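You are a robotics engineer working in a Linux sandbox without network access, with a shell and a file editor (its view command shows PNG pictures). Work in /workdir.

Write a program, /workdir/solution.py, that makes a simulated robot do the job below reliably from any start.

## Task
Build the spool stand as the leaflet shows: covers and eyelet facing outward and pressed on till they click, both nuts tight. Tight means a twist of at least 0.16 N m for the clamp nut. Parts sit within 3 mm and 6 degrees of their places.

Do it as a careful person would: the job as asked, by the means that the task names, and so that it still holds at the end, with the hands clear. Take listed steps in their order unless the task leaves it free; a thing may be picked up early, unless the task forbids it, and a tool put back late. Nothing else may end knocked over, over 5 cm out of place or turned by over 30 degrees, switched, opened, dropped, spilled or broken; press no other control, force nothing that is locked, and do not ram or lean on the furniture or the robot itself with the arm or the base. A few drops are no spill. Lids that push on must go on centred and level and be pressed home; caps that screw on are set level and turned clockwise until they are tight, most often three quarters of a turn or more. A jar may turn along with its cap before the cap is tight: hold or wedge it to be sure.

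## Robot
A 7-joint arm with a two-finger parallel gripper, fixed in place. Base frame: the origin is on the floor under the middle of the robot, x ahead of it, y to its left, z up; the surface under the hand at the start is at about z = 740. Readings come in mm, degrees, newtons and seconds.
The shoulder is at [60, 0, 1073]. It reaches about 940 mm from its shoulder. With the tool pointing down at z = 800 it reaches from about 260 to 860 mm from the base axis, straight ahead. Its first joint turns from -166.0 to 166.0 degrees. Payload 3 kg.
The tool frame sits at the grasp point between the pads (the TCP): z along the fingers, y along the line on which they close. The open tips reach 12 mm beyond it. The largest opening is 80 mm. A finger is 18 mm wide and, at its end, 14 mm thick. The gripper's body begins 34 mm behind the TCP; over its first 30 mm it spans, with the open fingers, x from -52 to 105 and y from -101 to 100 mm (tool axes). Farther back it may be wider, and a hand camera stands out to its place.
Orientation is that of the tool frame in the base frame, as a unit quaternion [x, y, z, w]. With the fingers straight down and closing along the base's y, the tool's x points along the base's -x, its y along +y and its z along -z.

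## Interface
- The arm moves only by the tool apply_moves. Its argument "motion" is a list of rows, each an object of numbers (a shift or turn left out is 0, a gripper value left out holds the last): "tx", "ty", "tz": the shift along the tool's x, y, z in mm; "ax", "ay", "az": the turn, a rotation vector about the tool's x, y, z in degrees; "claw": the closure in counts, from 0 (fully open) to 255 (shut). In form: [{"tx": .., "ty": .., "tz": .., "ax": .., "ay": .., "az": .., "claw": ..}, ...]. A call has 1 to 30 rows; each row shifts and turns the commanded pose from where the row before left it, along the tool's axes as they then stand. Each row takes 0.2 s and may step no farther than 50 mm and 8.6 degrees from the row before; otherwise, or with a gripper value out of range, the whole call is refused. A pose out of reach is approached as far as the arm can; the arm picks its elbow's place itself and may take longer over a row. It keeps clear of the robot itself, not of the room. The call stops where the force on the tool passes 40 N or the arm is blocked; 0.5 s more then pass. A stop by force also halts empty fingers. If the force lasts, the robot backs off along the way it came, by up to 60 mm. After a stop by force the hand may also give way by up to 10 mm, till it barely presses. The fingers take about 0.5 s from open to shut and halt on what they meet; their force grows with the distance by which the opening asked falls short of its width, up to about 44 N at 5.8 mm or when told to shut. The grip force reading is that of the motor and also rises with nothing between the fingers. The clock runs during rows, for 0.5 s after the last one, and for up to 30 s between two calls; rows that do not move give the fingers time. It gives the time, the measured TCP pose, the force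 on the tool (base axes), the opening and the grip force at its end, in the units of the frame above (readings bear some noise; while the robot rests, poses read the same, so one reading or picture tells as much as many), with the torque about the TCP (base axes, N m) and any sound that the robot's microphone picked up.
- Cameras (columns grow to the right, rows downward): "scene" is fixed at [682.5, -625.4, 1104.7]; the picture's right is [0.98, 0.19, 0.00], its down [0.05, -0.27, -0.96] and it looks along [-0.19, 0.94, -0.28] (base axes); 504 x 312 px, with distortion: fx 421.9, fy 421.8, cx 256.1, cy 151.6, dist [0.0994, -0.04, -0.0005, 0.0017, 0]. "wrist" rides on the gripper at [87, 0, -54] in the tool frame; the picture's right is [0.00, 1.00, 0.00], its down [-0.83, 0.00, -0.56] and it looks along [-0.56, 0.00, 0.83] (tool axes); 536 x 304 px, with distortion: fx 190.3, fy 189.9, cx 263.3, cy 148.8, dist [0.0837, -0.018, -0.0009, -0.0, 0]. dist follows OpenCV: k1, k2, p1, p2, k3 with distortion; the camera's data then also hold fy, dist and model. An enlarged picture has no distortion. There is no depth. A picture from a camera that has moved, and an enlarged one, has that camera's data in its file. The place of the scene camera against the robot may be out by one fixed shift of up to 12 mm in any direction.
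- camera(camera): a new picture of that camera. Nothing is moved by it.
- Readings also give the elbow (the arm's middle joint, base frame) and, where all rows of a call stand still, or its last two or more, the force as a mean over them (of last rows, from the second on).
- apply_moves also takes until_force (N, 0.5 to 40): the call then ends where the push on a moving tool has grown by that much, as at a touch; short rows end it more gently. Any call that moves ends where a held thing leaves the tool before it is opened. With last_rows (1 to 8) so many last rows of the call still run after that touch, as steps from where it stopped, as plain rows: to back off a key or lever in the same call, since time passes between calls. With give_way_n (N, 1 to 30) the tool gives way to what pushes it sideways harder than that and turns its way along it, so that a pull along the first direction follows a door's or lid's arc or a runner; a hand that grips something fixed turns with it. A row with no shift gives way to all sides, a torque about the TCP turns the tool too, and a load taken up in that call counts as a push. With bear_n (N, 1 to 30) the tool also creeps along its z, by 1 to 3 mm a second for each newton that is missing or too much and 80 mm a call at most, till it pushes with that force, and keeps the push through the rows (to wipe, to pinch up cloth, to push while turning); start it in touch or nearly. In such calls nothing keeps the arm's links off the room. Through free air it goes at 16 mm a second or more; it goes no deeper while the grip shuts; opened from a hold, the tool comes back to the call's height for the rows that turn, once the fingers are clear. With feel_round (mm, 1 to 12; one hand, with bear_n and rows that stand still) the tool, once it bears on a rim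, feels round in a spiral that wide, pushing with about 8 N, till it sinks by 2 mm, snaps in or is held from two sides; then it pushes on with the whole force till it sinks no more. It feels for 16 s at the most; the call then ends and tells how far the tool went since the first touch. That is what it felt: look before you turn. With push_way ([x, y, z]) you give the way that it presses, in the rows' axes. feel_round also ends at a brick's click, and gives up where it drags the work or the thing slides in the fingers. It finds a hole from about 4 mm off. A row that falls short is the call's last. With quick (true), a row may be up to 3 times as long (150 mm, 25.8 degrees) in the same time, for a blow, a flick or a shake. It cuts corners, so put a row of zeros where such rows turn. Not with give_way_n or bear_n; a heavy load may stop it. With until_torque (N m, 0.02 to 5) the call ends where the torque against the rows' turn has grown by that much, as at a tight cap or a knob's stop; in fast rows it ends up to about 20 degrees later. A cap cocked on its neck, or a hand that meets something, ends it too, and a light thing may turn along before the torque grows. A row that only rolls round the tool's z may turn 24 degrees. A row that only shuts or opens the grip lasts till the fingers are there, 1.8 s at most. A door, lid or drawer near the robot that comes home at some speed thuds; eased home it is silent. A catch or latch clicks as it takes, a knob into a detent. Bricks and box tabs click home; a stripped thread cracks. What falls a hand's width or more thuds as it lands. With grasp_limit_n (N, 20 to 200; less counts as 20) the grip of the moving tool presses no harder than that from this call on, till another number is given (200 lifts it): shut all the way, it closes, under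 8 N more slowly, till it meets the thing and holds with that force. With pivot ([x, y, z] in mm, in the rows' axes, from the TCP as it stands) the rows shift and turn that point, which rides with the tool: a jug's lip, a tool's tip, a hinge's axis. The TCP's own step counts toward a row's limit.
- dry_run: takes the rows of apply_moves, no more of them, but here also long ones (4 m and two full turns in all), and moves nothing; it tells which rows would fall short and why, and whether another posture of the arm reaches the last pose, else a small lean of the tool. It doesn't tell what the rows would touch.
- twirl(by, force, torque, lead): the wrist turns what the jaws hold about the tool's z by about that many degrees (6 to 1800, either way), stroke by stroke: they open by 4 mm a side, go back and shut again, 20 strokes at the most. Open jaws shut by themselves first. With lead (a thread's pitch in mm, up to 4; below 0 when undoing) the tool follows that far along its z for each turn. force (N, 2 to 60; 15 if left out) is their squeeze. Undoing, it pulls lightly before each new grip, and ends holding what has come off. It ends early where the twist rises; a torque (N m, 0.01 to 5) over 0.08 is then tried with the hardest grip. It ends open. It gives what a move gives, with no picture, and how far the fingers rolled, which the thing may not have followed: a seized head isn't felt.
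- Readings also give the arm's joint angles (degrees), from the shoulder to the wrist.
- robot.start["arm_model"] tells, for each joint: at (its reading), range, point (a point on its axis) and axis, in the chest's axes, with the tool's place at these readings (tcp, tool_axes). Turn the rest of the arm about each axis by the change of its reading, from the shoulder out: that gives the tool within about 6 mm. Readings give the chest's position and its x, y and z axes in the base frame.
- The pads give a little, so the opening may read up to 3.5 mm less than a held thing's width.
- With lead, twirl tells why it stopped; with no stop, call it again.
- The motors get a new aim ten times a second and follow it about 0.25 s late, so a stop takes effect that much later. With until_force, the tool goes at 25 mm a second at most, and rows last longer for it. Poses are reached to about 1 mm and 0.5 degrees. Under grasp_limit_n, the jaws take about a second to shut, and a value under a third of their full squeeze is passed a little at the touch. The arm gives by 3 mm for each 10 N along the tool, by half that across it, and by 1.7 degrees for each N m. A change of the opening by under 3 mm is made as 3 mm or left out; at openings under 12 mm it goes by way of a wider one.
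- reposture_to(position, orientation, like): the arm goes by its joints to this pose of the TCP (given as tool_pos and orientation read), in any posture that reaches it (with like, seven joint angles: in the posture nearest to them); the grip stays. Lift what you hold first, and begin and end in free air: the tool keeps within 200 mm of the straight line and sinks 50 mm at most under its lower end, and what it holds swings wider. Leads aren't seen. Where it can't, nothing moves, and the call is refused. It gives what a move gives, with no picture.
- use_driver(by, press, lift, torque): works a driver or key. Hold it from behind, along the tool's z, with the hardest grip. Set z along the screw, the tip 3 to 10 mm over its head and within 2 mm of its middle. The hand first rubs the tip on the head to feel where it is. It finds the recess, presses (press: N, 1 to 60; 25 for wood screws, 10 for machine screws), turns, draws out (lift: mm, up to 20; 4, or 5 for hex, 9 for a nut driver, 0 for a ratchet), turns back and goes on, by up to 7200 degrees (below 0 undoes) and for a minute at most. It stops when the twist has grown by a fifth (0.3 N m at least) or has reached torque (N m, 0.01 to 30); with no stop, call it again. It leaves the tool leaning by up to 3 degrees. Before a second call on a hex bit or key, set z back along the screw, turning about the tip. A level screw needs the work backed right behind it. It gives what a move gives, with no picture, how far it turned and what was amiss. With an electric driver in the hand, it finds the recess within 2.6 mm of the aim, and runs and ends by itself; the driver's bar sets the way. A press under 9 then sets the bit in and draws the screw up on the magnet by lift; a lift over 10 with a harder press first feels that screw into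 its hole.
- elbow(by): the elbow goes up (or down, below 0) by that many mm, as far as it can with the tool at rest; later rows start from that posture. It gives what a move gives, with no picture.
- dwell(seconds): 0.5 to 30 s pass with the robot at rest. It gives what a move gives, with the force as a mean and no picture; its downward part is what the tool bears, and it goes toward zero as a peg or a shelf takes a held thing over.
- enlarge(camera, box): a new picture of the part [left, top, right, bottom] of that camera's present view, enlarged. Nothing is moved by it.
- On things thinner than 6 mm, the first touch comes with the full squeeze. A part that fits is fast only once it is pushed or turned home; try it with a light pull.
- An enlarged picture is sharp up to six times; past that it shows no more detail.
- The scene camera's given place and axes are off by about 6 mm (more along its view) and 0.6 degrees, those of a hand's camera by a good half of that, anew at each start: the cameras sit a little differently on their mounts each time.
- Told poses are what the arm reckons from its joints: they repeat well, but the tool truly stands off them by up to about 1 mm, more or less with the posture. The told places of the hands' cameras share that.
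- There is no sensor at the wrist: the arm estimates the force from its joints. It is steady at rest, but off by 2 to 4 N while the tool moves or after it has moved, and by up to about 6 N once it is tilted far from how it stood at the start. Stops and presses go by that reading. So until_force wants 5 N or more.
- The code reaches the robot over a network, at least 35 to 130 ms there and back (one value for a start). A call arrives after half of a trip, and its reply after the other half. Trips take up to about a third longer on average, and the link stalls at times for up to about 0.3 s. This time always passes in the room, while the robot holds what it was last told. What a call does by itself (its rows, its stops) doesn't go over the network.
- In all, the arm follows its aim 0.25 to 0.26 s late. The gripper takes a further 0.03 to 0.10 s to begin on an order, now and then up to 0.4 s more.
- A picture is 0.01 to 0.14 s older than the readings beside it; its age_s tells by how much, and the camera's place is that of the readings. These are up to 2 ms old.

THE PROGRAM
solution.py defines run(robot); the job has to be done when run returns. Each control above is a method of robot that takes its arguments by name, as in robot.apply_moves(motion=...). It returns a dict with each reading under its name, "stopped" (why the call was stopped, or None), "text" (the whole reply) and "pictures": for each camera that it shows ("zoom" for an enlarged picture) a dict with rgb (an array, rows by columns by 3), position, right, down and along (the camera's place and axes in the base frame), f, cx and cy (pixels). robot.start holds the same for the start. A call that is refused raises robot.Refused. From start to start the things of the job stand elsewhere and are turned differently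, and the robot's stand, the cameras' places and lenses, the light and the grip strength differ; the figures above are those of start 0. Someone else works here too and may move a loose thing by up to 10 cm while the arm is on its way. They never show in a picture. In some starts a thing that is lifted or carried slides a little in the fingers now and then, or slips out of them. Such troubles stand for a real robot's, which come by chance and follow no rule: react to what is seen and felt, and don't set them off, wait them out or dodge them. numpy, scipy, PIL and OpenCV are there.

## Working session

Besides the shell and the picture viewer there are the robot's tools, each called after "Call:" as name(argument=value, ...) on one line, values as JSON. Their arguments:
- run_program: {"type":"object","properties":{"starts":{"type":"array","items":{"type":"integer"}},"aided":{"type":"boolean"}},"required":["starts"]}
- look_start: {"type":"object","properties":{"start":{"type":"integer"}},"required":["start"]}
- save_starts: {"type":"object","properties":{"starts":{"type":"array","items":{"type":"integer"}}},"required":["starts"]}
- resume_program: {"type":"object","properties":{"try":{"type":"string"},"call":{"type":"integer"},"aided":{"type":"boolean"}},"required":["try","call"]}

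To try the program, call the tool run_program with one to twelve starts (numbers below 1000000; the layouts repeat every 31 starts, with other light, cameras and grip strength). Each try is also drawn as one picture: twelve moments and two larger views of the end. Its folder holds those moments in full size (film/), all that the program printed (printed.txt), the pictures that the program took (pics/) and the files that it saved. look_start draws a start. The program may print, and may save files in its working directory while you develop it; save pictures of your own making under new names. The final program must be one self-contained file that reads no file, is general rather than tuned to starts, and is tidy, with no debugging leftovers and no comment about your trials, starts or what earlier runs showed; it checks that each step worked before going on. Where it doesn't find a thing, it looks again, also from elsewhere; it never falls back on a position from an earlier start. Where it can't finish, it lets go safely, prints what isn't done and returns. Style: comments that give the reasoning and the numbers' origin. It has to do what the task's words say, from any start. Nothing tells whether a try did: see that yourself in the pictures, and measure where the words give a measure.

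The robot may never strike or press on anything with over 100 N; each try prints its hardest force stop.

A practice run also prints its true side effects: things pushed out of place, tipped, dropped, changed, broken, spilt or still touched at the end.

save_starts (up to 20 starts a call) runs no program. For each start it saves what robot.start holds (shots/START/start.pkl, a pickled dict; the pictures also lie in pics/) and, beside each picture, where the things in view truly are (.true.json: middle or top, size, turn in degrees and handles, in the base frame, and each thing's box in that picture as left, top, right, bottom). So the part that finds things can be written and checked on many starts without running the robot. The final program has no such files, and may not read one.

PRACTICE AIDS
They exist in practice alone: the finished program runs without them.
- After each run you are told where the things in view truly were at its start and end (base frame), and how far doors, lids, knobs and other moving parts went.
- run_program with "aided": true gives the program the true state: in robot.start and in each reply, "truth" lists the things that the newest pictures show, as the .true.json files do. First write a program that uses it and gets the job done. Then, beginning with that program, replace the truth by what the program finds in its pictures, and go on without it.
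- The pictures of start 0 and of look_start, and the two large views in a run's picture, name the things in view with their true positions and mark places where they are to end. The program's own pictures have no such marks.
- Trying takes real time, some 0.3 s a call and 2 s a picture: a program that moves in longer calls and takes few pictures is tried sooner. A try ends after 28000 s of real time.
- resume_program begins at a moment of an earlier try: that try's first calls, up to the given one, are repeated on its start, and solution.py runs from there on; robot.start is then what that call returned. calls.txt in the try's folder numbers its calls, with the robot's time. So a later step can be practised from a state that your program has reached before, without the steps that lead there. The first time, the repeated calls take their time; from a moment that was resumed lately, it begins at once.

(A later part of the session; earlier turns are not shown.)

```bash
cd /workdir/dev; cat a_geom.py b_shapes.py
```

```text
import collections
import contextlib
import functools
import itertools

import cv2
import numpy as np
from scipy import ndimage
from scipy.spatial import ConvexHull
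from scipy.spatial.transform import Rotation

X, Y, Z = np.eye(3)


# ---------------------------------------------------------------- geometry
# A pose is a 4 x 4 matrix; lengths are in mm and angles in degrees.

def unit(v):
    v = np.asarray(v, float)
    return v / np.linalg.norm(v, axis=-1, keepdims=True)


def turn(axis, degrees):
    return Rotation.from_rotvec(np.asarray(axis, float) * degrees, degrees=True).as_matrix()


def pose(R=None, p=(0, 0, 0)):
    T = np.eye(4)
    if R is not None:
        T[:3, :3] = R
    T[:3, 3] = p
    return T


def axes(x=None, y=None, z=None):
    """The rotation that has the two given axes."""
    x = np.cross(y, z) if x is None else x
    y = np.cross(z, x) if y is None else y
    return np.column_stack([unit(x), unit(y), unit(np.cross(x, y))])


def inverse(T):
    return pose(T[:3, :3].T, -T[:3, :3].T @ T[:3, 3])


def apply(T, points):
    return np.asarray(points, float) @ T[:3, :3].T + T[:3, 3]


def shifted(T, by):
    return pose(T[:3, :3], T[:3, 3] + by)


def turned(T, R, about):
    return pose(R @ T[:3, :3], about + R @ (T[:3, 3] - about))


def rotation_vector(R):
    return Rotation.from_matrix(R).as_rotvec(degrees=True)


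def swing(A, B):
    """The angle that turns one pose into the other."""
    return np.linalg.norm(rotation_vector(A[:3, :3] @ B[:3, :3].T))


def angle_between(a, b):
    return np.degrees(np.arccos(np.clip(unit(a) @ unit(b), -1, 1)))


def heading(v):
    return np.degrees(np.arctan2(v[1], v[0]))


def level(v):
    return unit([v[0], v[1], 0])


def wrap(degrees):
    return (degrees + 180) % 360 - 180


def box(x, y, z):
    return np.array(list(itertools.product(x, y, z)), float)


def prism(outline, z):
    return np.array([(x, y, h) for x, y in outline for h in z], float)


def circle(centre, radius, count):
    a = (np.arange(count) + 0.5) * 2 * np.pi / count
    return np.asarray(centre, float) + radius * np.column_stack([np.cos(a), np.sin(a), 0 * a])


class Shape:
    """A rigid thing made of convex blocks and of rods along its own z.

    blocks: corner lists. rods: (x, y, radius, z0, z1). rings: (x, y, radius, z), further
    circles that show on a face, such as the mouths of holes. The shape knows its true edges
    (for fitting it to pictures) and its solid (for hidden lines and for clearances).
    """

    def __init__(self, blocks=(), rods=(), rings=(), step=2.0, skip=None):
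        self.rods = list(rods)
        self.corners = list(blocks) + [
            np.vstack([circle((x, y, z), r, 16) for z in (z0, z1)]) for x, y, r, z0, z1 in rods]
        hulls = [ConvexHull(c) for c in self.corners]
        faces = [np.unique(h.equations.round(6), axis=0) for h in hulls]
        self.planes = np.vstack(faces)
        self.first = np.cumsum([0] + [len(f) for f in faces[:-1]])
        points, along = [], []
        for hull in hulls[:len(blocks)]:
            for a, b in self._creases(hull):
                n = max(1, round(np.linalg.norm(b - a) / step))
                points += [a + (b - a) * (k + 0.5) / n for k in range(n)]
                along += [unit(b - a)] * n
        rims = [(x, y, r, z) for x, y, r, z0, z1 in rods for z in (z0, z1)]
        points, along = self._with_circles(points, along, rims, step)
        keep = self._on_edge(points, along)
        self.points, self.along = self._with_circles(points[keep], along[keep], rings, step)
        if skip:
            keep = ~skip(self.points)
            self.points, self.along = self.points[keep], self.along[keep]
        self.step = step
        self.hull = np.vstack(self.corners)
        self.middle = (self.hull.min(0) + self.hull.max(0)) / 2
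        self.radius = np.linalg.norm(self.hull - self.middle, axis=1).max()

    @staticmethod
    def _creases(hull):
        for i, (tri, others) in enumerate(zip(hull.simplices, hull.neighbors)):
            for k, j in enumerate(others):
                if j > i and hull.equations[i, :3] @ hull.equations[j, :3] < 0.9:
                    yield hull.points[np.delete(tri, k)]

    @staticmethod
    def _with_circles(points, along, circles, step):
        points, along = list(points), list(along)
        for x, y, r, z in circles:
            ring = circle((0, 0, 0), 1, max(16, round(2 * np.pi * r / step)))
            points += list(ring * r + (x, y, z))
            along += list(np.cross(Z, ring))
        return np.array(points), np.array(along)

    def _on_edge(self, points, along):
        """Drops the seams where two blocks join flush, and edges that are buried."""
        u = unit(np.cross(along, (0.31, 0.57, 0.76)))
        v = np.cross(along, u)
        ring = circle((0, 0, 0), 0.45, 24)
        inside = sum((self.distance(points + a * u + b * v) < 0).astype(int) for a, b, _ in ring)
        return (abs(inside - 12) > 1) & (inside < 21)

    def distance(self, points):
        """Distance to the solid (a little short off corners); below 0 inside it."""
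        d = points @ self.planes[:, :3].T + self.planes[:, 3]
        return np.maximum.reduceat(d, self.first, axis=1).min(1)

    def hides(self, eye, points, grow=-0.12):
        """Which of the points the solid hides from the eye (all in the shape's own frame)."""
        start = points @ self.planes[:, :3].T + self.planes[:, 3] - grow
        rate = (eye - points) @ self.planes[:, :3].T
        rate[abs(rate) < 1e-9] = 1e-9
        t = -start / rate
        enter = np.maximum.reduceat(np.where(rate < 0, t, 0), self.first, axis=1)
        leave = np.minimum.reduceat(np.where(rate > 0, t, 1), self.first, axis=1)
        return (np.maximum(enter, 0) < np.minimum(leave, 1)).any(1)

    def edges(self, eye):
        """Points on the edges and outlines that the eye sees, with their directions."""
        points, along = [self.points], [self.along]
        for x, y, r, z0, z1 in self.rods:
            to_eye = eye[:2] - (x, y)
            far = np.linalg.norm(to_eye)
            n = round((z1 - z0) / self.step)
            if far > 2 * r and n > 1:
                z = z0 + (z1 - z0) * (np.arange(n) + 0.5) / n
                for side in (-1, 1):
                    a = np.arctan2(to_eye[1], to_eye[0]) + side * np.arccos(r / far)
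                    points.append(np.outer(z, Z) + (x + r * np.cos(a), y + r * np.sin(a), 0))
                    along.append(np.tile(Z, (n, 1)))
        points, along = np.vstack(points), np.vstack(along)
        seen = ~self.hides(eye, points)
        return points[seen], along[seen]
from a_geom import *  # build:drop


# ---------------------------------------------------------------- the things
# All sizes were measured by fitting these models to enlarged pictures (to about 0.2 mm).
# A part's own frame is that of the part lying face up: x along it, z out of its face, and y
# the way that points up once it is built in.

def mirrored(blocks):
    return list(blocks) + [b * (-1, 1, 1) for b in blocks]


def side_plate(y, thick):
    """The outline that rails and covers share: two lobes, and a notch for the bar between."""
    z = (0, thick)
    slope = [(8.6, y + 13.2), (30.2, y + 13.2), (30.2, y + 33.4), (8.6, y + 20.4)]
    return mirrored([box((30.2, 57), (y, y + 35.3), z), prism(slope, z)]) + [
        box((-30.2, 30.2), (y, y + 13.2), z)]


def socket(x, y, a, b):
    """A pocket of 2a by 2b on the base: walls of 4 mm, with a 1.2 mm chamfer at the mouth."""
    wall = [(0, 8), (4, 8), (4, 20), (1.2, 20), (0, 18.8)]
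    return [np.array([(x + (i * (a + d)), y + j * (b + d), z) for d, z in wall for i, j in side])
            for side in (((1, 1), (1, -1)), ((-1, 1), (-1, -1)),
                         ((1, 1), (-1, 1)), ((1, -1), (-1, -1)))]


def rounded(a, b, r):
    return [(i * (a - r + r * np.cos(t)), j * (b - r + r * np.sin(t)))
            for i in (-1, 1) for j in (-1, 1) for t in np.linspace(0, np.pi / 2, 6)]


TABLE = 740    # the task's figure
PIN_X, PIN_Y, PIN_TIP = 42, 33.9, 18    # the rail's pins
SLOT_X, POST_X, SOCKET_Y = 28.35, 68, -82.1
PLATE, SHOULDER, STUD_TOP = 8, 34.3, 54.4    # heights on the base
BOARD_THICK, FIXTURE = 8, 9    # a board, and the tallest rest on it

BASE = Shape(
    [prism(rounded(85, 100, 12), (0, PLATE))] + socket(SLOT_X, 0, 7.3, 30.4)
    + socket(-SLOT_X, 0, 7.3, 30.4) + socket(0, SOCKET_Y, 8.4, 5.4),
    [(s * POST_X, 0, *rod) for s in (-1, 1)
     for rod in ((6.05, PLATE, SHOULDER), (2.9, SHOULDER, STUD_TOP - 0.4))], step=3)
SOCKET = Shape(socket(0, SOCKET_Y, 8.4, 5.4))
RAIL = Shape(
    side_plate(12.4, 4.8) + [box((-30, 30), (0.2, 12.1), (0, 13.9)),
                             box((-28, 28), (12.1, 23.9), (0, 13.3))],
    [(s * PIN_X, PIN_Y, 3.85, 4.8, PIN_TIP - 1) for s in (-1, 1)],
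    [(s * PIN_X, PIN_Y, 2.9, PIN_TIP) for s in (-1, 1)])
COVER = Shape(side_plate(0, 5), [(s * PIN_X, 21.5, 7.95, 5, 7.5) for s in (-1, 1)],
              [(s * PIN_X, 21.5, 4.6, 0) for s in (-1, 1)])
COVER_HOLES = Shape(side_plate(0, 5), rings=[(s * PIN_X, 21.5, 4.6, 0) for s in (-1, 1)], step=1,
                    skip=lambda p: np.hypot(abs(p[:, 0]) - PIN_X, p[:, 1] - 21.5) > 5)
# Only its ends show where the bar is lengthwise, so its long edges are mostly left out.
BAR = Shape([box((-79, 79), (-7.9, 7.9), (0, 8))],
            rings=[(s * POST_X, 0, 3.6, z) for s in (-1, 1) for z in (0, 8)], step=1,
            skip=lambda p: (abs(p[:, 0]) < 63) & (abs(p[:, 0]) % 7 > 1))
GUIDE = Shape([box((-8, 8), (0.3, 12), (0.1, 10)), box((-10.9, 10.9), (12, 36), (0.1, 10))],
              [(0, 45, 11.9, 0.1, 9.85)], [(0, 45, 6.2, 10), (0, 45, 2, 0)], step=1.3)
GUIDE_MOUTH = Shape([box((-10.9, 10.9), (12, 57), (0.1, 9.9))], rings=[(0, 45, 6.2, 10)], step=1,
                    skip=lambda p: p[:, 2] < 9.95)
EYELET = Shape(rods=[(0, 0, 4.9, 0.3, 7.1), (0, 0, 7.93, 7.1, 15.8)],
               rings=[(0, 0, 3.46, 16)], step=1)
NUT = Shape(rods=[(0, 0, 7, 0, 3), (0, 0, 11.75, 3, 13)],
            rings=[(0, 0, 3.3, z) for z in (0, 13)], step=1)
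NUT_HOLE = Shape(rods=[(0, 0, 11.75, 0.1, 12.9)], rings=[(0, 0, 3.3, z) for z in (0, 13)], step=0.7,
                 skip=lambda p: np.hypot(p[:, 0], p[:, 1]) > 4)
BEARING = Shape(rods=[(0, 0, 11, 0.25, 6.75)],
                rings=[(0, 0, r, z) for r in (9.26, 5.72) for z in (0, 7)], step=1)
BOARD = Shape([box((-130, 130), (-150, 150), (0, BOARD_THICK))], step=8)
LEAFLET = Shape([np.array([(x, y + d, z) for x in (-210, 210) for y, z in ((0, 0), (135, 265))
                           for d in (0, 2)])], step=8)

# The hand in the tool frame: the figures of the data sheet, filled in from pictures of it.
TIP, PAD, FINGER = 12.4, 8.75, 14.7    # beyond the TCP; half the pad's width; the tip's thickness
PAD_OUTLINE = (PAD - 2.5, TIP), (PAD, TIP - 2.5), (PAD, -5.5)


def finger_blocks(opening):
    w = opening / 2
    tip = [(s * x, w + y, z) for x, z in PAD_OUTLINE for s in (-1, 1) for y in (0, FINGER)]
    shank = [(s * x, w + y, z) for s in (-1, 1) for x, y, z in (
        (PAD, 8, -5.5), (PAD, FINGER, -5.5), (10, 26, -22.5), (10.5, 26, -34), (10.5, 11, -34))]
    return [np.array(b) * (1, s, 1) for b in (tip, shank) for s in (-1, 1)]


@functools.lru_cache(None)
def fingers(opening):
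    return Shape(finger_blocks(opening), step=4)


# Body, the box at its back, the camera, and the flange and wrist above them.
HAND = Shape([
    np.vstack([box((-x, x), (-y, y), (z,)) for x, y, z in (
        (18, 96, -34), (22, 102, -42), (31, 102, -110))]),
    box((-52, -28), (-16, 16), (-82, -44.5)),
    np.array([(x, y, z) for y in (-15, 15)
              for x, z in ((76, -63), (96, -50), (110, -71), (91, -84), (28, -95))]),
    box((-55, 55), (-100, 100), (-170, -110)), box((-55, 55), (-55, 55), (-280, -170))], step=11)
HAND_POINTS = box(range(-32, 97, 16), range(-96, 97, 16), range(-99, -34, 16))
HAND_POINTS = np.vstack([HAND.points, *HAND.corners, HAND_POINTS[HAND.distance(HAND_POINTS) < 0]])
```

```bash
cd /workdir/dev; cat c_view.py d_arm.py
```

```text
from a_geom import *  # build:drop


# ---------------------------------------------------------------- pictures

class View:
    """A picture without distortion. mount: the camera's true pose in its told frame."""

    def __init__(self, picture, mount=np.eye(4)):
        self.rgb = picture["rgb"]
        self.f = picture["f"]
        self.centre = np.array([picture["cx"], picture["cy"]])
        R = np.column_stack([picture["right"], picture["down"], picture["along"]])
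        self.told = pose(Rotation.from_matrix(R).as_matrix(), picture["position"])
        self.pose = self.told @ mount
        self.size = np.array(self.rgb.shape[1::-1])
        # The logarithm lifts the edges of black parts to the level of those of bright ones.
        # A shadow then changes all colours alike, so changes of tint are made to count more.
        tone = cv2.GaussianBlur(np.log(self.rgb.astype(np.float32) + 25) * 90, (0, 0), 0.8)
        grey = tone.mean(2, keepdims=True)
        self.tone = grey + 2.5 * (tone - grey)
        self.screens = []
        self.open = np.ones(self.rgb.shape[:2], np.uint8)

    def add_screen(self, shape, T, grow):
        """Notes a thing that stands in front of whatever is looked for."""
        self.screens.append((shape, T, grow))
        for corners in shape.corners:
            outline = cv2.convexHull(self.project(apply(T, corners)).round().astype(np.int32))
            cv2.fillConvexPoly(self.open, outline, 0)
            width = 2 * grow * self.scale(apply(T, corners).mean(0))
            cv2.polylines(self.open, [outline], True, 0, int(np.clip(width, 1, 60)))

    def scale(self, point):
        return self.f / max(apply(inverse(self.pose), point)[2], 1)

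    @property
    def eye(self):
        return self.pose[:3, 3]

    def project(self, points):
        local = apply(inverse(self.pose), points)
        return self.centre + self.f * local[..., :2] / np.maximum(local[..., 2:], 1)

    def inside(self, pixels, border=0):
        return ((pixels >= border) & (pixels <= self.size - 1 - border)).all(-1)

    def on_plane(self, pixels, z):
        rays = np.insert((np.asarray(pixels, float) - self.centre) / self.f, 2, 1, axis=-1)
        rays = rays @ self.pose[:3, :3].T
        return self.eye + rays * (z - self.eye[2]) / rays[..., 2:]

    def sample(self, image, pixels):
        pixels = pixels.astype(np.float32)
        return cv2.remap(image, pixels[..., 0], pixels[..., 1], cv2.INTER_LINEAR,
                         borderMode=cv2.BORDER_REPLICATE)

    def visible_edges(self, shape, T, screens=()):
        """The shape's edge points that should show, and the edges' normals in the picture."""
        local, along = shape.edges(apply(inverse(T), self.eye))
        points = apply(T, local)
        pixels = self.project(points)
        run = self.project(apply(T, local + 0.1 * along)) - pixels
        scale = self.f / np.linalg.norm(points - self.eye, axis=1)
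        keep = self.inside(pixels, 3) & (np.linalg.norm(run, axis=1) > 0.03 * scale)
        for other, place, grow in list(screens) + self.screens:
            if keep.any():
                back = inverse(place)
                keep[keep] = ~other.hides(apply(back, self.eye), apply(back, points[keep]), grow)
        return local[keep], pixels[keep], unit(run[keep]) @ np.array([[0, 1], [-1, 0]])

    def find_edges(self, pixels, normals, reach):
        """For each point, the offset along its normal to the likeliest edge, and its contrast."""
        n = int(np.ceil(reach)) + 2
        steps = np.arange(-n, n + 1)
        line = pixels[:, None] + steps[:, None] * normals[:, None]
        aside = 1.5 * normals[:, None, ::-1] * (1, -1)
        profile = sum(self.sample(self.tone, line + k * aside) for k in (-1, 0, 1)) / 3
        slope = np.linalg.norm(profile[:, 2:] - profile[:, :-2], axis=2) / 2
        before, here, after = slope[:, :-2], slope[:, 1:-1], slope[:, 2:]
        peak = (here >= before) & (here > after)
        offset = steps[2:-2] + 0.5 * (before - after) / np.minimum(before - 2 * here + after, -1e-6)
        merit = peak * here / (here + 12) * np.exp(-(np.where(peak, offset, 0) / reach) ** 2)
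        best = np.arange(len(pixels)), merit.argmax(1)
        return np.where(peak, offset, 0)[best], (here * peak)[best]

    def edge_field(self, blur):
        """Per pixel: twice the edges' direction as a vector of up to 1, and 1 where it is seen."""
        gx, gy = (cv2.Sobel(self.tone, cv2.CV_32F, k, 1 - k) / 8 for k in (1, 0))
        xx, yy, xy = (gx * gx).sum(2), (gy * gy).sum(2), (gx * gy).sum(2)
        field = np.dstack([yy - xx, -2 * xy]) / (xx + yy + 40)[..., None] * self.open[..., None]
        return np.dstack([cv2.GaussianBlur(field, (0, 0), blur), self.open]).astype(np.float32)

    def gradient(self, points, normals):
        """How far each point's image moves along its normal as the point moves (px per mm)."""
        local = apply(inverse(self.pose), points)
        depth = local[:, 2:]
        back = -(normals * local[:, :2]).sum(1, keepdims=True) / depth
        return (self.f / depth * np.hstack([normals, back])) @ self.pose[:3, :3].T


def scan(shape, rests, shifts, views, step, toll=0):
    """Tries each of the poses rests at each of the shifts, which lie step apart and cost toll.

    Returns the best place for each pose, those first whose edges the views bear out best.
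    """
    fields = [v.edge_field(max(1, 0.5 * step * v.scale(rests[0][:3, 3]))) for v in views]
    found = []
    for T in rests:
        total, seen, count = np.zeros(len(shifts)), np.zeros(len(shifts)), 0
        for view, field in zip(views, fields):
            local, along = shape.edges(apply(inverse(T), view.eye - shifts.mean(0)))
            some = np.linspace(0, len(local) - 1, min(len(local), 90)).astype(int)
            points = apply(T, local[some]) + shifts[:, None]
            pixels = view.project(points)
            run = unit(view.project(points + along[some] @ T[:3, :3].T) - pixels + 1e-9)
            twice = np.dstack([run[..., 0] ** 2 - run[..., 1] ** 2, 2 * run[..., 0] * run[..., 1]])
            here = view.sample(field, pixels) * view.inside(pixels)[..., None]
            total += (here[..., :2] * twice).sum((1, 2))
            seen += here[..., 2].sum(1)
            count += len(some)
        score = total / (seen + 0.2 * count) - toll
        found.append((score.max(), shifted(T, shifts[score.argmax()])))
    return [T for _, T in sorted(found, key=lambda f: -f[0])]


def grid(reach, step, R=np.eye(3)):
    """Level shifts, out to reach along the x and y of R."""
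    x, y = (np.arange(-(r // step), r // step + 1) * step for r in np.broadcast_to(reach, 2))
    return box(x, y, (0,)) @ R.T


def fit(shape, start, views, sigma, reaches=(3, 2, 1.2, 0.7, 0.5), screens=(), frame=np.eye(3)):
    """Moves the shape from start until its edges lie on those in the views.

    sigma: how far start may be off (mm along, then degrees about, the axes of frame).
    reaches: how far edges are sought in each round (mm).
    Returns the pose and the share of the edges that were found where the pose puts them.
    """
    both = np.kron(np.eye(2), frame)
    prior = both @ np.diag((np.asarray(sigma, float) * np.repeat([1, np.pi / 180], 3)) ** -2) @ both.T
    T, moved = start, np.zeros(6)
    for reach in reaches:
        centre = apply(T, shape.middle)
        normal, pull = prior.copy(), -prior @ moved
        for view in views:
            points, slope, miss, weight, _ = measure(view, shape, T, reach, screens)
            # In any picture all edges may seem 0.12 mm too far out or in, which isn't depth.
            swell = (slope * (points - centre)).sum(1, keepdims=True) / shape.radius
            rows = np.hstack([slope, np.cross(points - centre, slope), miss[:, None], swell])
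            sums = rows.T @ (rows * weight[:, None])
            sums -= np.outer(sums[7], sums[7]) / (sums[7, 7] + 0.12 ** -2)
            normal += sums[:6, :6]
            pull += sums[:6, 6]
        step = np.linalg.solve(normal, pull)
        moved += step
        T = shifted(turned(T, Rotation.from_rotvec(step[3:]).as_matrix(), centre), step[:3])
    return T, match(shape, T, views, screens)


def measure(view, shape, T, reach, screens=()):
    """Edge points, how their misses change with position, the misses (mm), weights and hits."""
    local, pixels, normals = view.visible_edges(shape, T, screens)
    points = apply(T, local)
    if len(points) < 6:
        return points[:0], points[:0], np.zeros(0), np.zeros(0), np.zeros(0, bool)
    scale = view.f / np.median(apply(inverse(view.pose), points)[:, 2])
    width = max(2.0, reach * scale)
    offset, contrast = view.find_edges(pixels, normals, width)
    # Neighbouring points share the model's errors, so each counts as good to 0.4 mm only.
    error = max(0.4, 0.7 / scale)
    weight = (contrast > 2.5) * contrast / (contrast + 8) / (1 + (offset / (0.35 * width)) ** 2)
    hits = (contrast > 2.5) & (abs(offset) < max(0.9, 0.3 * scale))
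    return points, view.gradient(points, normals) / scale, offset / scale, weight / error ** 2, hits


def match(shape, T, views, screens=()):
    hits = np.concatenate([measure(v, shape, T, 0.5, screens)[4] for v in views])
    return hits.mean() if len(hits) >= 20 else 0.0
from b_shapes import *  # build:drop


# ---------------------------------------------------------------- the arm

DOWN = np.diag([-1.0, 1, -1])


class Setback(Exception):
    """A move didn't go as planned; the step looks again and begins anew."""


def upright(yaw):
    """The tool pointing down, its camera looking out toward the heading yaw."""
    return turn(Z, yaw) @ DOWN


def lean_and_yaw(R):
    """Splits an orientation into a lean from the vertical (rotation vector) and a yaw."""
    axis = np.cross(-Z, R[:, 2])
    lean = axis * angle_between(-Z, R[:, 2]) / max(np.linalg.norm(axis), 1e-9)
    return lean, heading(-(turn(lean, -1) @ R)[:, 0])


def signed_angle(a, b, about):
    return np.degrees(np.arctan2((np.cross(a, b) * about).sum(-1), (a * b).sum(-1)))


class Reach:
    """How the arm stands, elbow up, at many tool poses at once; sizes from its told model."""

    def __init__(self, start):
        model = start["arm_model"]
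        chest = pose(np.array(start["chest axes"]).T, start["chest position"])
        points, hinges = apply(chest, model["point"]), unit(model["axis"]) @ chest[:3, :3].T
        tool = chest @ pose(np.array(model["tool_axes"]).T, model["tcp"])
        self.shoulder, elbow, wrist = points[1], points[3], points[5]
        self.upper, self.fore = (np.linalg.norm(elbow - p) for p in (self.shoulder, wrist))
        self.crank = np.radians(angle_between(wrist - elbow, hinges[4]))
        self.length = (tool[:3, 3] - wrist) @ tool[:3, 2]
        self.offset = np.linalg.norm(np.cross(tool[:3, 3] - wrist, tool[:3, 2]))
        # The last joint's angle is counted from the middle of its range.
        self.roll_middle, self.roll_limit = np.mean(model["range"][6]), np.ptp(model["range"][6]) / 2
        self.roll_zero = (model["at"][6] - self.roll_middle
                          - signed_angle(hinges[5], tool[:3, 1], tool[:3, 2]))

    def posture(self, poses):
        """The length that the arm has to spare, and the angles of the wrist's three joints."""
        z, y = poses[:, :3, 2], poses[:, :3, 1]
        hub = poses[:, :3, 3] - self.length * z - self.shoulder
        forearm = unit(hub * (1, 1, 0))
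        for _ in range(6):
            hinge = unit(np.cross(forearm, z) + 1e-9)
            wrist = hub - self.offset * np.cross(z, hinge)
            far, out = np.linalg.norm(wrist, axis=1), unit(wrist * (1, 1, 0))
            corner = (far ** 2 + self.fore ** 2 - self.upper ** 2) / (2 * far * self.fore)
            slope = np.arcsin(wrist[:, 2] / far) - np.arccos(np.clip(corner, -1, 1)) - self.crank
            forearm = unit(forearm + 2 * (out * np.cos(slope)[:, None] + np.outer(np.sin(slope), Z)))
        return (self.upper + self.fore - far, signed_angle(np.cross(Z, out), hinge, forearm),
                signed_angle(forearm, z, hinge), wrap(self.roll_zero + signed_angle(hinge, y, z)))

    def strain(self, poses):
        """0 for easy poses, 1 at a limit: arm straight or folded, wrist straight or wound up."""
        spare, twist, bend, roll = self.posture(np.reshape(poses, (-1, 4, 4)))
        return np.max([1 - (spare - 4) / 60, 1 - (spare - 4) / 15, (spare - 330) / 70,
                       (abs(twist) - 50) / 50, 1 - (bend - 14) / 20,
                       1 - (self.roll_limit - 12 - abs(roll)) / 25, 0 * spare], axis=0)


class Arm:
    """Moves the tool and keeps its newest readings."""

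    def __init__(self, robot):
        self.robot = robot
        self.reach = Reach(robot.start)
        self.clicks = 0
        self.read(robot.start)

    def read(self, reply):
        self.reply = reply
        self.pose = pose(Rotation.from_quat(reply["orientation"]).as_matrix(), reply["tool_pos"])
        self.force = np.array(reply["ft_force"])
        self.torque = np.array(reply["wrist_torque"])
        self.joints = np.array(reply["joint angles"])
        self.opening = reply["opening"]
        self.clicks += any(word in str(reply.get("heard")) for word in ("snap", "click"))
        NOTE(reply)  # build:dev
        return not reply["stopped"]

    @property
    def place(self):
        return self.pose[:3, 3]

    def send(self, rows, **options):
        for i in range(0, len(rows), 30):
            if not self.read(self.robot.apply_moves(motion=rows[i:i + 30], **options)):
                return False
        return True

    def follow(self, poses, step=45.0, opening=None, still=0, **options):
        """Goes through the poses in straight legs; False where the move was stopped.

        The rows are steps from the measured pose, so they also make up for its last error.
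        """
        rows, here = [], self.pose
        for goal in poses:
            shift = goal[:3, 3] - here[:3, 3]
            spin = rotation_vector(here[:3, :3].T @ goal[:3, :3])
            n = max(1, int(np.ceil(max(np.linalg.norm(shift) / step, np.linalg.norm(spin) / 8.3))))
            for k in range(n):
                local = (here[:3, :3] @ turn(spin, k / n)).T @ shift
                rows.append(dict(zip(("tx", "ty", "tz", "ax", "ay", "az"),
                                     map(float, np.r_[local, spin] / n))))
            here = goal
        if opening is not None:
            rows[0]["claw"] = self.counts(opening)
        return self.send(rows + [{"tz": 0}] * still, **options)

    def nudge(self, by, **options):
        """Shifts the commanded pose, whatever the tool lags behind it."""
        return self.follow([shifted(self.pose, by)], **options)

    def settle(self, goal, within=0.3):
        """Works off the up to 1 mm by which the joints' friction leaves the tool short.

        Full corrections only swing it from side to side, so each is a part of the error.
        """
        for share in (0.8, 0.6, 0.6, 0.5, 0.5, 0.5):
            shift = goal[:3, 3] - self.place
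            spin = rotation_vector(goal[:3, :3] @ self.pose[:3, :3].T)
            if np.linalg.norm(shift) < within and np.linalg.norm(spin) < within:
                break
            self.follow([pose(turn(spin, share) @ self.pose[:3, :3], self.place + share * shift)])

    @staticmethod
    def counts(opening):
        return int(np.clip(round(255 * (1 - opening / 80)), 0, 255))

    def jaws(self, opening, **options):
        self.send([{"claw": self.counts(opening)}], **options)
        return self.opening

    def sweep(self, start, goal, bow=0):
        """Poses from start to goal that turn the wrist the way round that its last joint allows.

        bow: how far the way curves in toward the robot.
        """
        (lean0, yaw0), (lean1, yaw1) = (lean_and_yaw(T[:3, :3]) for T in (start, goal))
        rolls = self.reach.posture(np.array([start, goal]))[3]
        now = self.joints[6] - self.reach.roll_middle
        rolls[0] = now + wrap(rolls[0] - now)
        a, b = (T[:3, 3] - self.reach.shoulder for T in (start, goal))
        needed = wrap(heading(b) - heading(a)) - (rolls[1] - rolls[0])
        spin = needed + wrap(yaw1 - yaw0 - needed)
        n = int(np.ceil(max((np.linalg.norm(b - a) + 3 * bow) / 40, 0.5,
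                            np.hypot(spin, np.linalg.norm(lean1 - lean0)) / 7.9)))
        return [pose(turn(lean0 + (lean1 - lean0) * t, 1) @ upright(yaw0 + spin * t),
                     start[:3, 3] + (b - a) * t - level(a + b) * bow * np.sin(np.pi * t) ** 0.5)
                for t in np.arange(1, n + 1) / (n + 1e-9)]
def NOTE(r): pass  # build:drop
```

```bash
cd /workdir/dev; cat e_find.py
```

```text
from b_shapes import *  # build:drop
from c_view import *  # build:drop
from z_dev import LOG, TRACE  # build:drop


# ---------------------------------------------------------------- finding things

LEVEL = (8, 8, 1e-3, 1e-3, 1e-3, 4)    # the freedom of a thing that stands flat on the table

# Hue, saturation and brightness after the table has been made a neutral grey of 1.
COLOURS = {
    "wood": ((28, 0.28, 0.3), (42, 0.6, 3)),
    "cloth": ((158, 0.3, 0.08), (205, 1, 3)),
    "rail": ((250, 0.3, 0.15), (290, 1, 3)),
    "guide": ((108, 0.25, 0.12), (153, 1, 3)),
    "bar": ((43, 0.55, 0.4), (62, 1, 3)),
    "eyelet": ((4, 0.55, 0.24), (27, 1, 3)),
    "bearing": ((210, 0.27, 0.08), (243, 1, 3))}


def table_colour(views):
    """The commonest tint among the brighter half of the pixels."""
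    pixels = np.vstack([v.rgb[::3, ::3].reshape(-1, 3) for v in views]) + 1.0
    pixels = pixels[pixels.sum(1) > np.median(pixels.sum(1))]
    tint = np.log(pixels[:, ::2] / pixels[:, 1:2])
    counts, edges, _ = np.histogram2d(*tint.T, bins=80, range=[(-0.4, 0.4)] * 2)
    peak = np.unravel_index(ndimage.gaussian_filter(counts, 2).argmax(), counts.shape)
    return np.median(pixels[np.linalg.norm(tint - edges[list(peak)], axis=1) < 0.04], axis=0)


def colour_mask(view, name, grey):
    rgb = (cv2.GaussianBlur(view.rgb, (0, 0), 0.8) / grey).astype(np.float32)
    hsv = cv2.cvtColor(rgb, cv2.COLOR_RGB2HSV)
    if name in COLOURS:
        # In the dark, grain alone makes for some saturation.
        mask = (cv2.inRange(hsv, *COLOURS[name]) > 0) & (hsv[..., 1] * hsv[..., 2] > 0.05)
    else:
        # White and black depend on the lamp, so they are judged against 50 mm round about.
        size = int(np.clip(50 * view.scale(view.on_plane(view.size / 2, TABLE)), 9, 250))
        around = np.ones((size, size), np.uint8)
        if name == "cover":
            mask = (rgb > 1.13 * cv2.morphologyEx(rgb, cv2.MORPH_OPEN, around)).all(2)
            mask &= (hsv[..., 1] < 0.17) & (hsv[..., 2] > 0.85)
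        else:
            mask = rgb[..., 0] < 0.68 * cv2.morphologyEx(rgb[..., 0], cv2.MORPH_CLOSE, around)
            mask &= hsv[..., 1] < 0.33
    return (mask & (view.open > 0)).astype(np.uint8)


def blobs(views, name, grey, height, short, long):
    """Middles of the patches of a colour whose sides lie in these ranges, the best seen first."""
    found = []
    for view in views:
        outlines = cv2.findContours(colour_mask(view, name, grey), cv2.RETR_EXTERNAL,
                                    cv2.CHAIN_APPROX_NONE)[0]
        clear = cv2.erode(view.open, np.ones((7, 7), np.uint8), borderValue=0)
        for pixels in (o[:, 0] for o in outlines if len(o) > 12):
            ground = view.on_plane(pixels, height)[:, :2].astype(np.float32)
            middle, sides, _ = cv2.minAreaRect(ground)
            if (short[0] < min(sides) < short[1] and long[0] < max(sides) < long[1]
                    and cv2.contourArea(ground) > 0.4 * np.prod(sides)):
                middle = np.r_[middle, height]
                whole = clear[pixels[:, 1], pixels[:, 0]].all()
                steep = unit(view.eye - middle)[2]
                found.append((whole + steep * min(view.scale(middle), 2) / 2, middle, view))
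    return [f[1:] for f in sorted(found, key=lambda f: -f[0])]


def seeing(views, point, radius):
    """The views that take in a place, those first that have it nearest their middle."""
    views = [v for v in views if v.inside(v.project(point), -0.5 * radius * v.scale(point))]
    return sorted(views, key=lambda v: np.linalg.norm(v.project(point) - v.size / 2))


def best_fit(shape, starts, views, sigma, reaches, screens=(), frame=np.eye(3)):
    fits = [fit(shape, T, views, sigma, reaches, screens, frame) for T in starts]
    return max(fits, key=lambda f: f[1])


def find_boards(views, grey):
    boards = []
    for middle, _ in blobs(views, "wood", grey, TABLE + BOARD_THICK, (170, 330), (200, 370)):
        if all(np.linalg.norm(middle - T[:3, 3]) > 150 for T in boards):
            near = seeing(views, middle, 200)
            rests = [pose(turn(Z, a), (*middle[:2], TABLE)) for a in range(0, 180, 4)]
            starts = scan(BOARD, rests, grid(64, 8), near[:2], 8)[:2]
            T, quality = best_fit(BOARD, starts, near, LEVEL, (12, 8, 5, 3))
            LOG('board', T[:3, 3].round(), round(quality, 2))  # build:dev
            if quality > 0.3:
                boards.append(T)
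    return boards


def find_base(views, near, screens=()):
    rests = [pose(turn(Z, a), (*near[:2], TABLE)) for a in range(0, 360, 5)]
    views = seeing(views, near, 100)
    starts = scan(BASE, rests, grid(126, 7), views[:1], 7)[:3]
    T, quality = best_fit(BASE, starts, views, LEVEL, (8, 6, 4, 3, 2), screens)
    return base_way_round(T, views), quality


def base_way_round(T, views):
    """Only the guide's socket tells the base's two ends apart."""
    return max((T, T @ pose(turn(Z, 180))), key=lambda P: match(SOCKET, P, views, [(BASE, P, -0.1)]))


def find_leaflet(views, near, facing):
    rests = [pose(turn(Z, facing + a), (*near[:2], TABLE)) for a in range(-24, 25, 2)]
    starts = scan(LEAFLET, rests, grid((160, 88), 8, turn(Z, facing)), views, 8)[:3]
    return best_fit(LEAFLET, starts, views, LEVEL, (10, 7, 5, 3))


def rough_mount(views, base):
    """The camera's shift on its mount and the base's pose, near enough for calibrate.

    The base has too many parallel edges to be followed from afar, so each view is searched on
    its own. In each the base seems displaced by the mount's shift, turned as the camera is.
    """
    rests = [base @ pose(turn(Z, a)) for a in (-3, -1.5, 0, 1.5, 3)]
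    shifts = box(range(-18, 19, 2), range(-18, 19, 2), range(-9, 10, 3))
    fits = [best_fit(BASE, scan(BASE, rests, shifts, [view], 2)[:3], [view], (3, 3, 4, 0.3, 0.3, 2),
                     (3, 2, 1.5, 1, 0.7)) for view in views]
    # The unknowns are the shift and the base's x and y; a poor fit counts for little.
    rows, values = [np.eye(3, 5) / 3.5], [np.zeros(3)]
    for view, (T, quality) in zip(views, fits):
        rows.append(np.hstack([-view.told[:3, :3], np.eye(3, 2)]) * 4 * quality ** 4)
        values.append((T[:3, 3] - TABLE * Z) * 4 * quality ** 4)
    found = np.linalg.lstsq(np.vstack(rows), np.concatenate(values), rcond=None)[0]
    yaw = heading(sum(T[:3, 0] * quality ** 4 for T, quality in fits))
    LOG('rough', [round(q, 2) for _, q in fits], found.round(1))  # build:dev
    return pose(p=found[:3]), pose(turn(Z, yaw), (*found[3:], TABLE))


def calibrate(views, things, mount):
    """The hand camera's true pose on its mount, from level things seen from several sides.

    things: [shape, pose] pairs; their places and headings are corrected along with it.
    """
    count = 6 + 3 * len(things)
    # The task's figures for the mount's error, 3.5 mm and 0.35 degrees, hold it loosely.
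    prior = np.r_[np.repeat([3.5, np.radians(0.35)], 3), np.tile([20, 20, 0.2], len(things))] ** -2
    for reach in (3, 2, 1.5, 1, 0.7, 0.7):
        normal, pull = np.diag(prior), np.zeros(count)
        pull[:6] = -prior[:6] * np.r_[mount[:3, 3], np.radians(rotation_vector(mount[:3, :3]))]
        for view in views:
            view.pose = view.told @ mount
            for i, (shape, T) in enumerate(things):
                points, slope, miss, weight, _ = measure(view, shape, T, reach)
                rows = np.zeros((len(miss), count))
                rows[:, :3] = -slope @ view.pose[:3, :3]
                rows[:, 3:6] = -np.cross(points - view.eye, slope) @ view.pose[:3, :3]
                rows[:, 6 + 3 * i:8 + 3 * i] = slope[:, :2]
                rows[:, 8 + 3 * i] = np.cross(points - T[:3, 3], slope)[:, 2]
                normal += rows.T @ (rows * weight[:, None])
                pull += rows.T @ (weight * miss)
        step = np.linalg.solve(normal, pull)
        mount = mount @ pose(turn(np.degrees(step[3:6]), 1), step[:3])
        for thing, (x, y, a) in zip(things, step[6:].reshape(-1, 3)):
            thing[1] = shifted(thing[1] @ pose(turn(Z, np.degrees(a))), (x, y, 0))
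    for view in views:
        view.pose = view.told @ mount
    return mount


def silhouette(view, shape, T):
    drawn = np.zeros_like(view.open)
    for corners in shape.corners:
        outline = cv2.convexHull(view.project(apply(T, corners)).round().astype(np.int32))
        cv2.fillConvexPoly(drawn, outline, 1)
    return drawn & view.open


def colour_share(kind, T, view, grey):
    """How well the part's outline and the patch of its colour cover each other, up to 1."""
    drawn, mask = silhouette(view, kind.shape, T), colour_mask(view, kind.name, grey)
    around = cv2.dilate(drawn, np.ones((3, 3), np.uint8),
                        iterations=int(np.clip(4 * view.scale(T[:3, 3]), 1, 50)))
    share = (mask & drawn).sum() / max(1, ((mask & around) | drawn).sum())
    # Only the seals of a bearing are blue.
    return min(1, share / (0.15 if kind.name == "bearing" else 0.65))


def levelled(kind, T, within):
    """T, set truly level if it is that near to one of the part's ways of resting."""
    T = kind.twins(T)[0]
    for up in kind.ups:
        top = T[:3, :3] @ up
        if 1e-6 < angle_between(top, Z) < within:
            R = turn(unit(np.cross(top, Z)), angle_between(top, Z))
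            return turned(T, R, apply(T, kind.shape.middle))
    return T


def right_way_round(kind, T, view, screens=()):
    """T, turned over if the holes that only one face has tell so, where that face is well seen.

    The rims' match is over 0.55 where they are, and under 0.35 on the blank face.
    """
    if kind.holes:
        holes, middle = kind.holes
        centre = holes.points.mean(0)
        facing = unit(view.eye - apply(T, centre)) @ T[:3, 2] * np.sign(centre[2] - middle)
        poses = T, T @ turned(np.eye(4), turn(Y, 180), middle * Z)
        showing, blank = poses if facing > 0 else poses[::-1]
        if abs(facing) > 0.45 and len(view.visible_edges(holes, showing, screens)[0]) >= 25:
            share = match(holes, showing, [view], screens)
            return showing if share > 0.55 else blank if share < 0.25 else T
    return T


def fit_resting(kind, T, views, screens=(), span=5, rise=1.5):
    """Follows a part that lies within span of T, and within rise of its height.

    It is taken as level unless a tilt fits better.
    """
    shape, centre = kind.shape, apply(T, kind.shape.middle)
    yaws = [0] if kind.round and abs(T[2, 2]) > 0.7 else np.arange(-2, 3) * min(4, 80 / shape.radius)
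    T = scan(shape, [turned(T, turn(Z, a), centre) for a in yaws], grid(span, span / 8),
             views[:1], span / 8)[0]
    flat, centre, reaches = levelled(kind, T, 25), apply(T, shape.middle), (2, 1.5, 1, 0.7, 0.5)
    best = fit(shape, flat, views, (2, 2, rise, 0.02, 0.02, 2), reaches, screens)
    if best[1] < 0.85:
        starts = [T] + [turned(flat, turn(axis, a), centre)
                        for axis in (level(T[:3, 0]), np.cross(Z, level(T[:3, 0]))) for a in (-6, 6)]
        tilted = best_fit(shape, starts, views, (2, 2, 2, 2, 2, 2), (3,) + reaches, screens)
        if tilted[1] > best[1] + (0.15 if kind.round or kind.rest else 0.07):
            best = tilted
    return kind.twins(best[0])[0], best[1]


def bed(kind, T, view, ground, screens=()):
    """Slides a fitted part along the line of sight till it lies on the ground or on its rest.

    A picture gives the distance to about 2 mm only. Where that spoils the fit, the part lies
    on something else and is left as it was. Returns the pose and its match.
    """
    points = apply(T, kind.shape.points)
    gap = (points[:, 2] - ground(points)).min()
    floor = kind.rest * (abs(T[2, 2]) > 0.95 and gap > 0.35 * kind.rest)
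    ray = view.eye - apply(T, kind.shape.middle)
    lean = 0.05 if np.allclose(levelled(kind, T, 5), kind.twins(T)[0], atol=0.005) else 1
    bedded, quality = fit(kind.shape, shifted(T, ray / ray[2] * (floor - gap)), [view],
                          (1, 1, 0.05, lean, lean, 1), (1, 0.7, 0.5), screens)
    free = match(kind.shape, T, [view], screens) - 0.12
    return (bedded, quality) if quality > free or gap < -2 else (T, free)


def recognise(kind, seed, view, others, grey, ground, screens=()):
    """The pose that best explains a patch of the part's colour, and how well it does.

    view: an enlarged picture of it. others: pictures from elsewhere, which fix its height.
    ground: gives the height of what lies under points.
    """
    shape = kind.shape
    step = np.clip(shape.radius / 14, 1.2, 3)
    best = None, 0
    for up in kind.ups:
        yaws = [0] if kind.round and abs(up[2]) > 0.9 else range(0, 360, 6 if step > 2.5 else 10)
        rests = [kind.resting(up, a, np.r_[seed[:2], ground([seed]) + 2]) for a in yaws]
        # The patch's middle was taken at a guessed height, so it is off along the line of sight.
        ray = view.eye - seed
        rests = [shifted(T, np.r_[ray[:2] / ray[2] * (apply(T, shape.middle) - seed)[2], 0])
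                 for T in rests]
        starts = scan(shape, rests, grid(4 + 0.3 * shape.radius, step), [view], step)
        rivals = [T for T in starts if angle_between(T[:3, 0], starts[0][:3, 0]) > 40]
        for T in starts[:1] + rivals[:1]:
            T = fit(shape, T, [view] + others, (3, 3, 3, 0.02, 0.02, 4), (4, 3, 2, 1.5), screens)[0]
            if colour_share(kind, T, view, grey) > 0.6:
                T = fit_resting(kind, T, [view] + others, screens, 3)[0]
            T, merit = bed(kind, right_way_round(kind, T, view, screens), view, ground, screens)
            merit *= colour_share(kind, T, view, grey)
            # Any straight edge would do for a white part that is mostly out of the picture.
            pixels = view.project(apply(T, shape.points))
            in_sight = (view.inside(pixels) * view.sample(view.open, pixels[None])[0]).mean()
            merit *= in_sight ** (0.7 if kind.name in COLOURS else 2)
            # The eyelet's rest, a black ring, differs from a nut mainly by its wider hole.
            if shape is NUT and abs(T[2, 2]) > 0.7:
                merit *= min(1, 0.5 + match(NUT_HOLE, T, [view], screens))
            merit += 0.07 * (T[2, 2] > 0.9)
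            if merit > best[1]:
                best = T, merit
    return best


def in_fingers(shape, expected, tool, view):
    """The pose of a held part. Between flat pads it can only slide and turn along them."""
    frame = tool[:3, :3]
    T, quality = fit(shape, expected, [view], (0.5, 0.25, 0.5, 0.3, 1, 0.3), (1.2, 0.8, 0.5, 0.5),
                     frame=frame)
    turns = np.arange(-12, 13, 3) if quality > 0.5 else np.arange(-90, 91, 4)
    rests = [turned(expected, turn(frame[:, 1], a), apply(tool, 5 * Z)) for a in turns]
    # A slide along the line of sight hardly shows, so it is taken to have been downward.
    reach = 9 if quality > 0.5 else max(9, 0.25 * shape.radius)
    shifts = grid((reach, 9), 0.75, frame[:, [0, 2, 1]])
    toll = 0.11 / reach * np.linalg.norm(shifts * (1, 1, 0.3), axis=1)
    slid, better = max((fit(shape, start, [view], (1, 0.3, 1, 0.5, 2, 0.3), (1.5, 1, 0.7, 0.5), frame=frame)
                        for start in scan(shape, rests, shifts, [view], 0.75, toll)[:3]),
                       key=lambda f: f[1])
    apart = view.project(apply(T, shape.points)) - view.project(apply(slid, shape.points))
    apart = np.linalg.norm(apart, axis=1).mean() / view.scale(tool[:3, 3])
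    LOG('  inspect', round(quality, 2), round(better, 2), round(apart, 1), [(((apply(P, shape.middle) - apply(expected, shape.middle)) @ frame).round(1), (rotation_vector(P[:3, :3] @ expected[:3, :3].T) @ frame).round(1)) for P in (T, slid)])  # build:dev
    return (slid, better) if better > quality + 0.1 and apart > (0.5 if quality < 0.7 else 1) else (T, quality)
```

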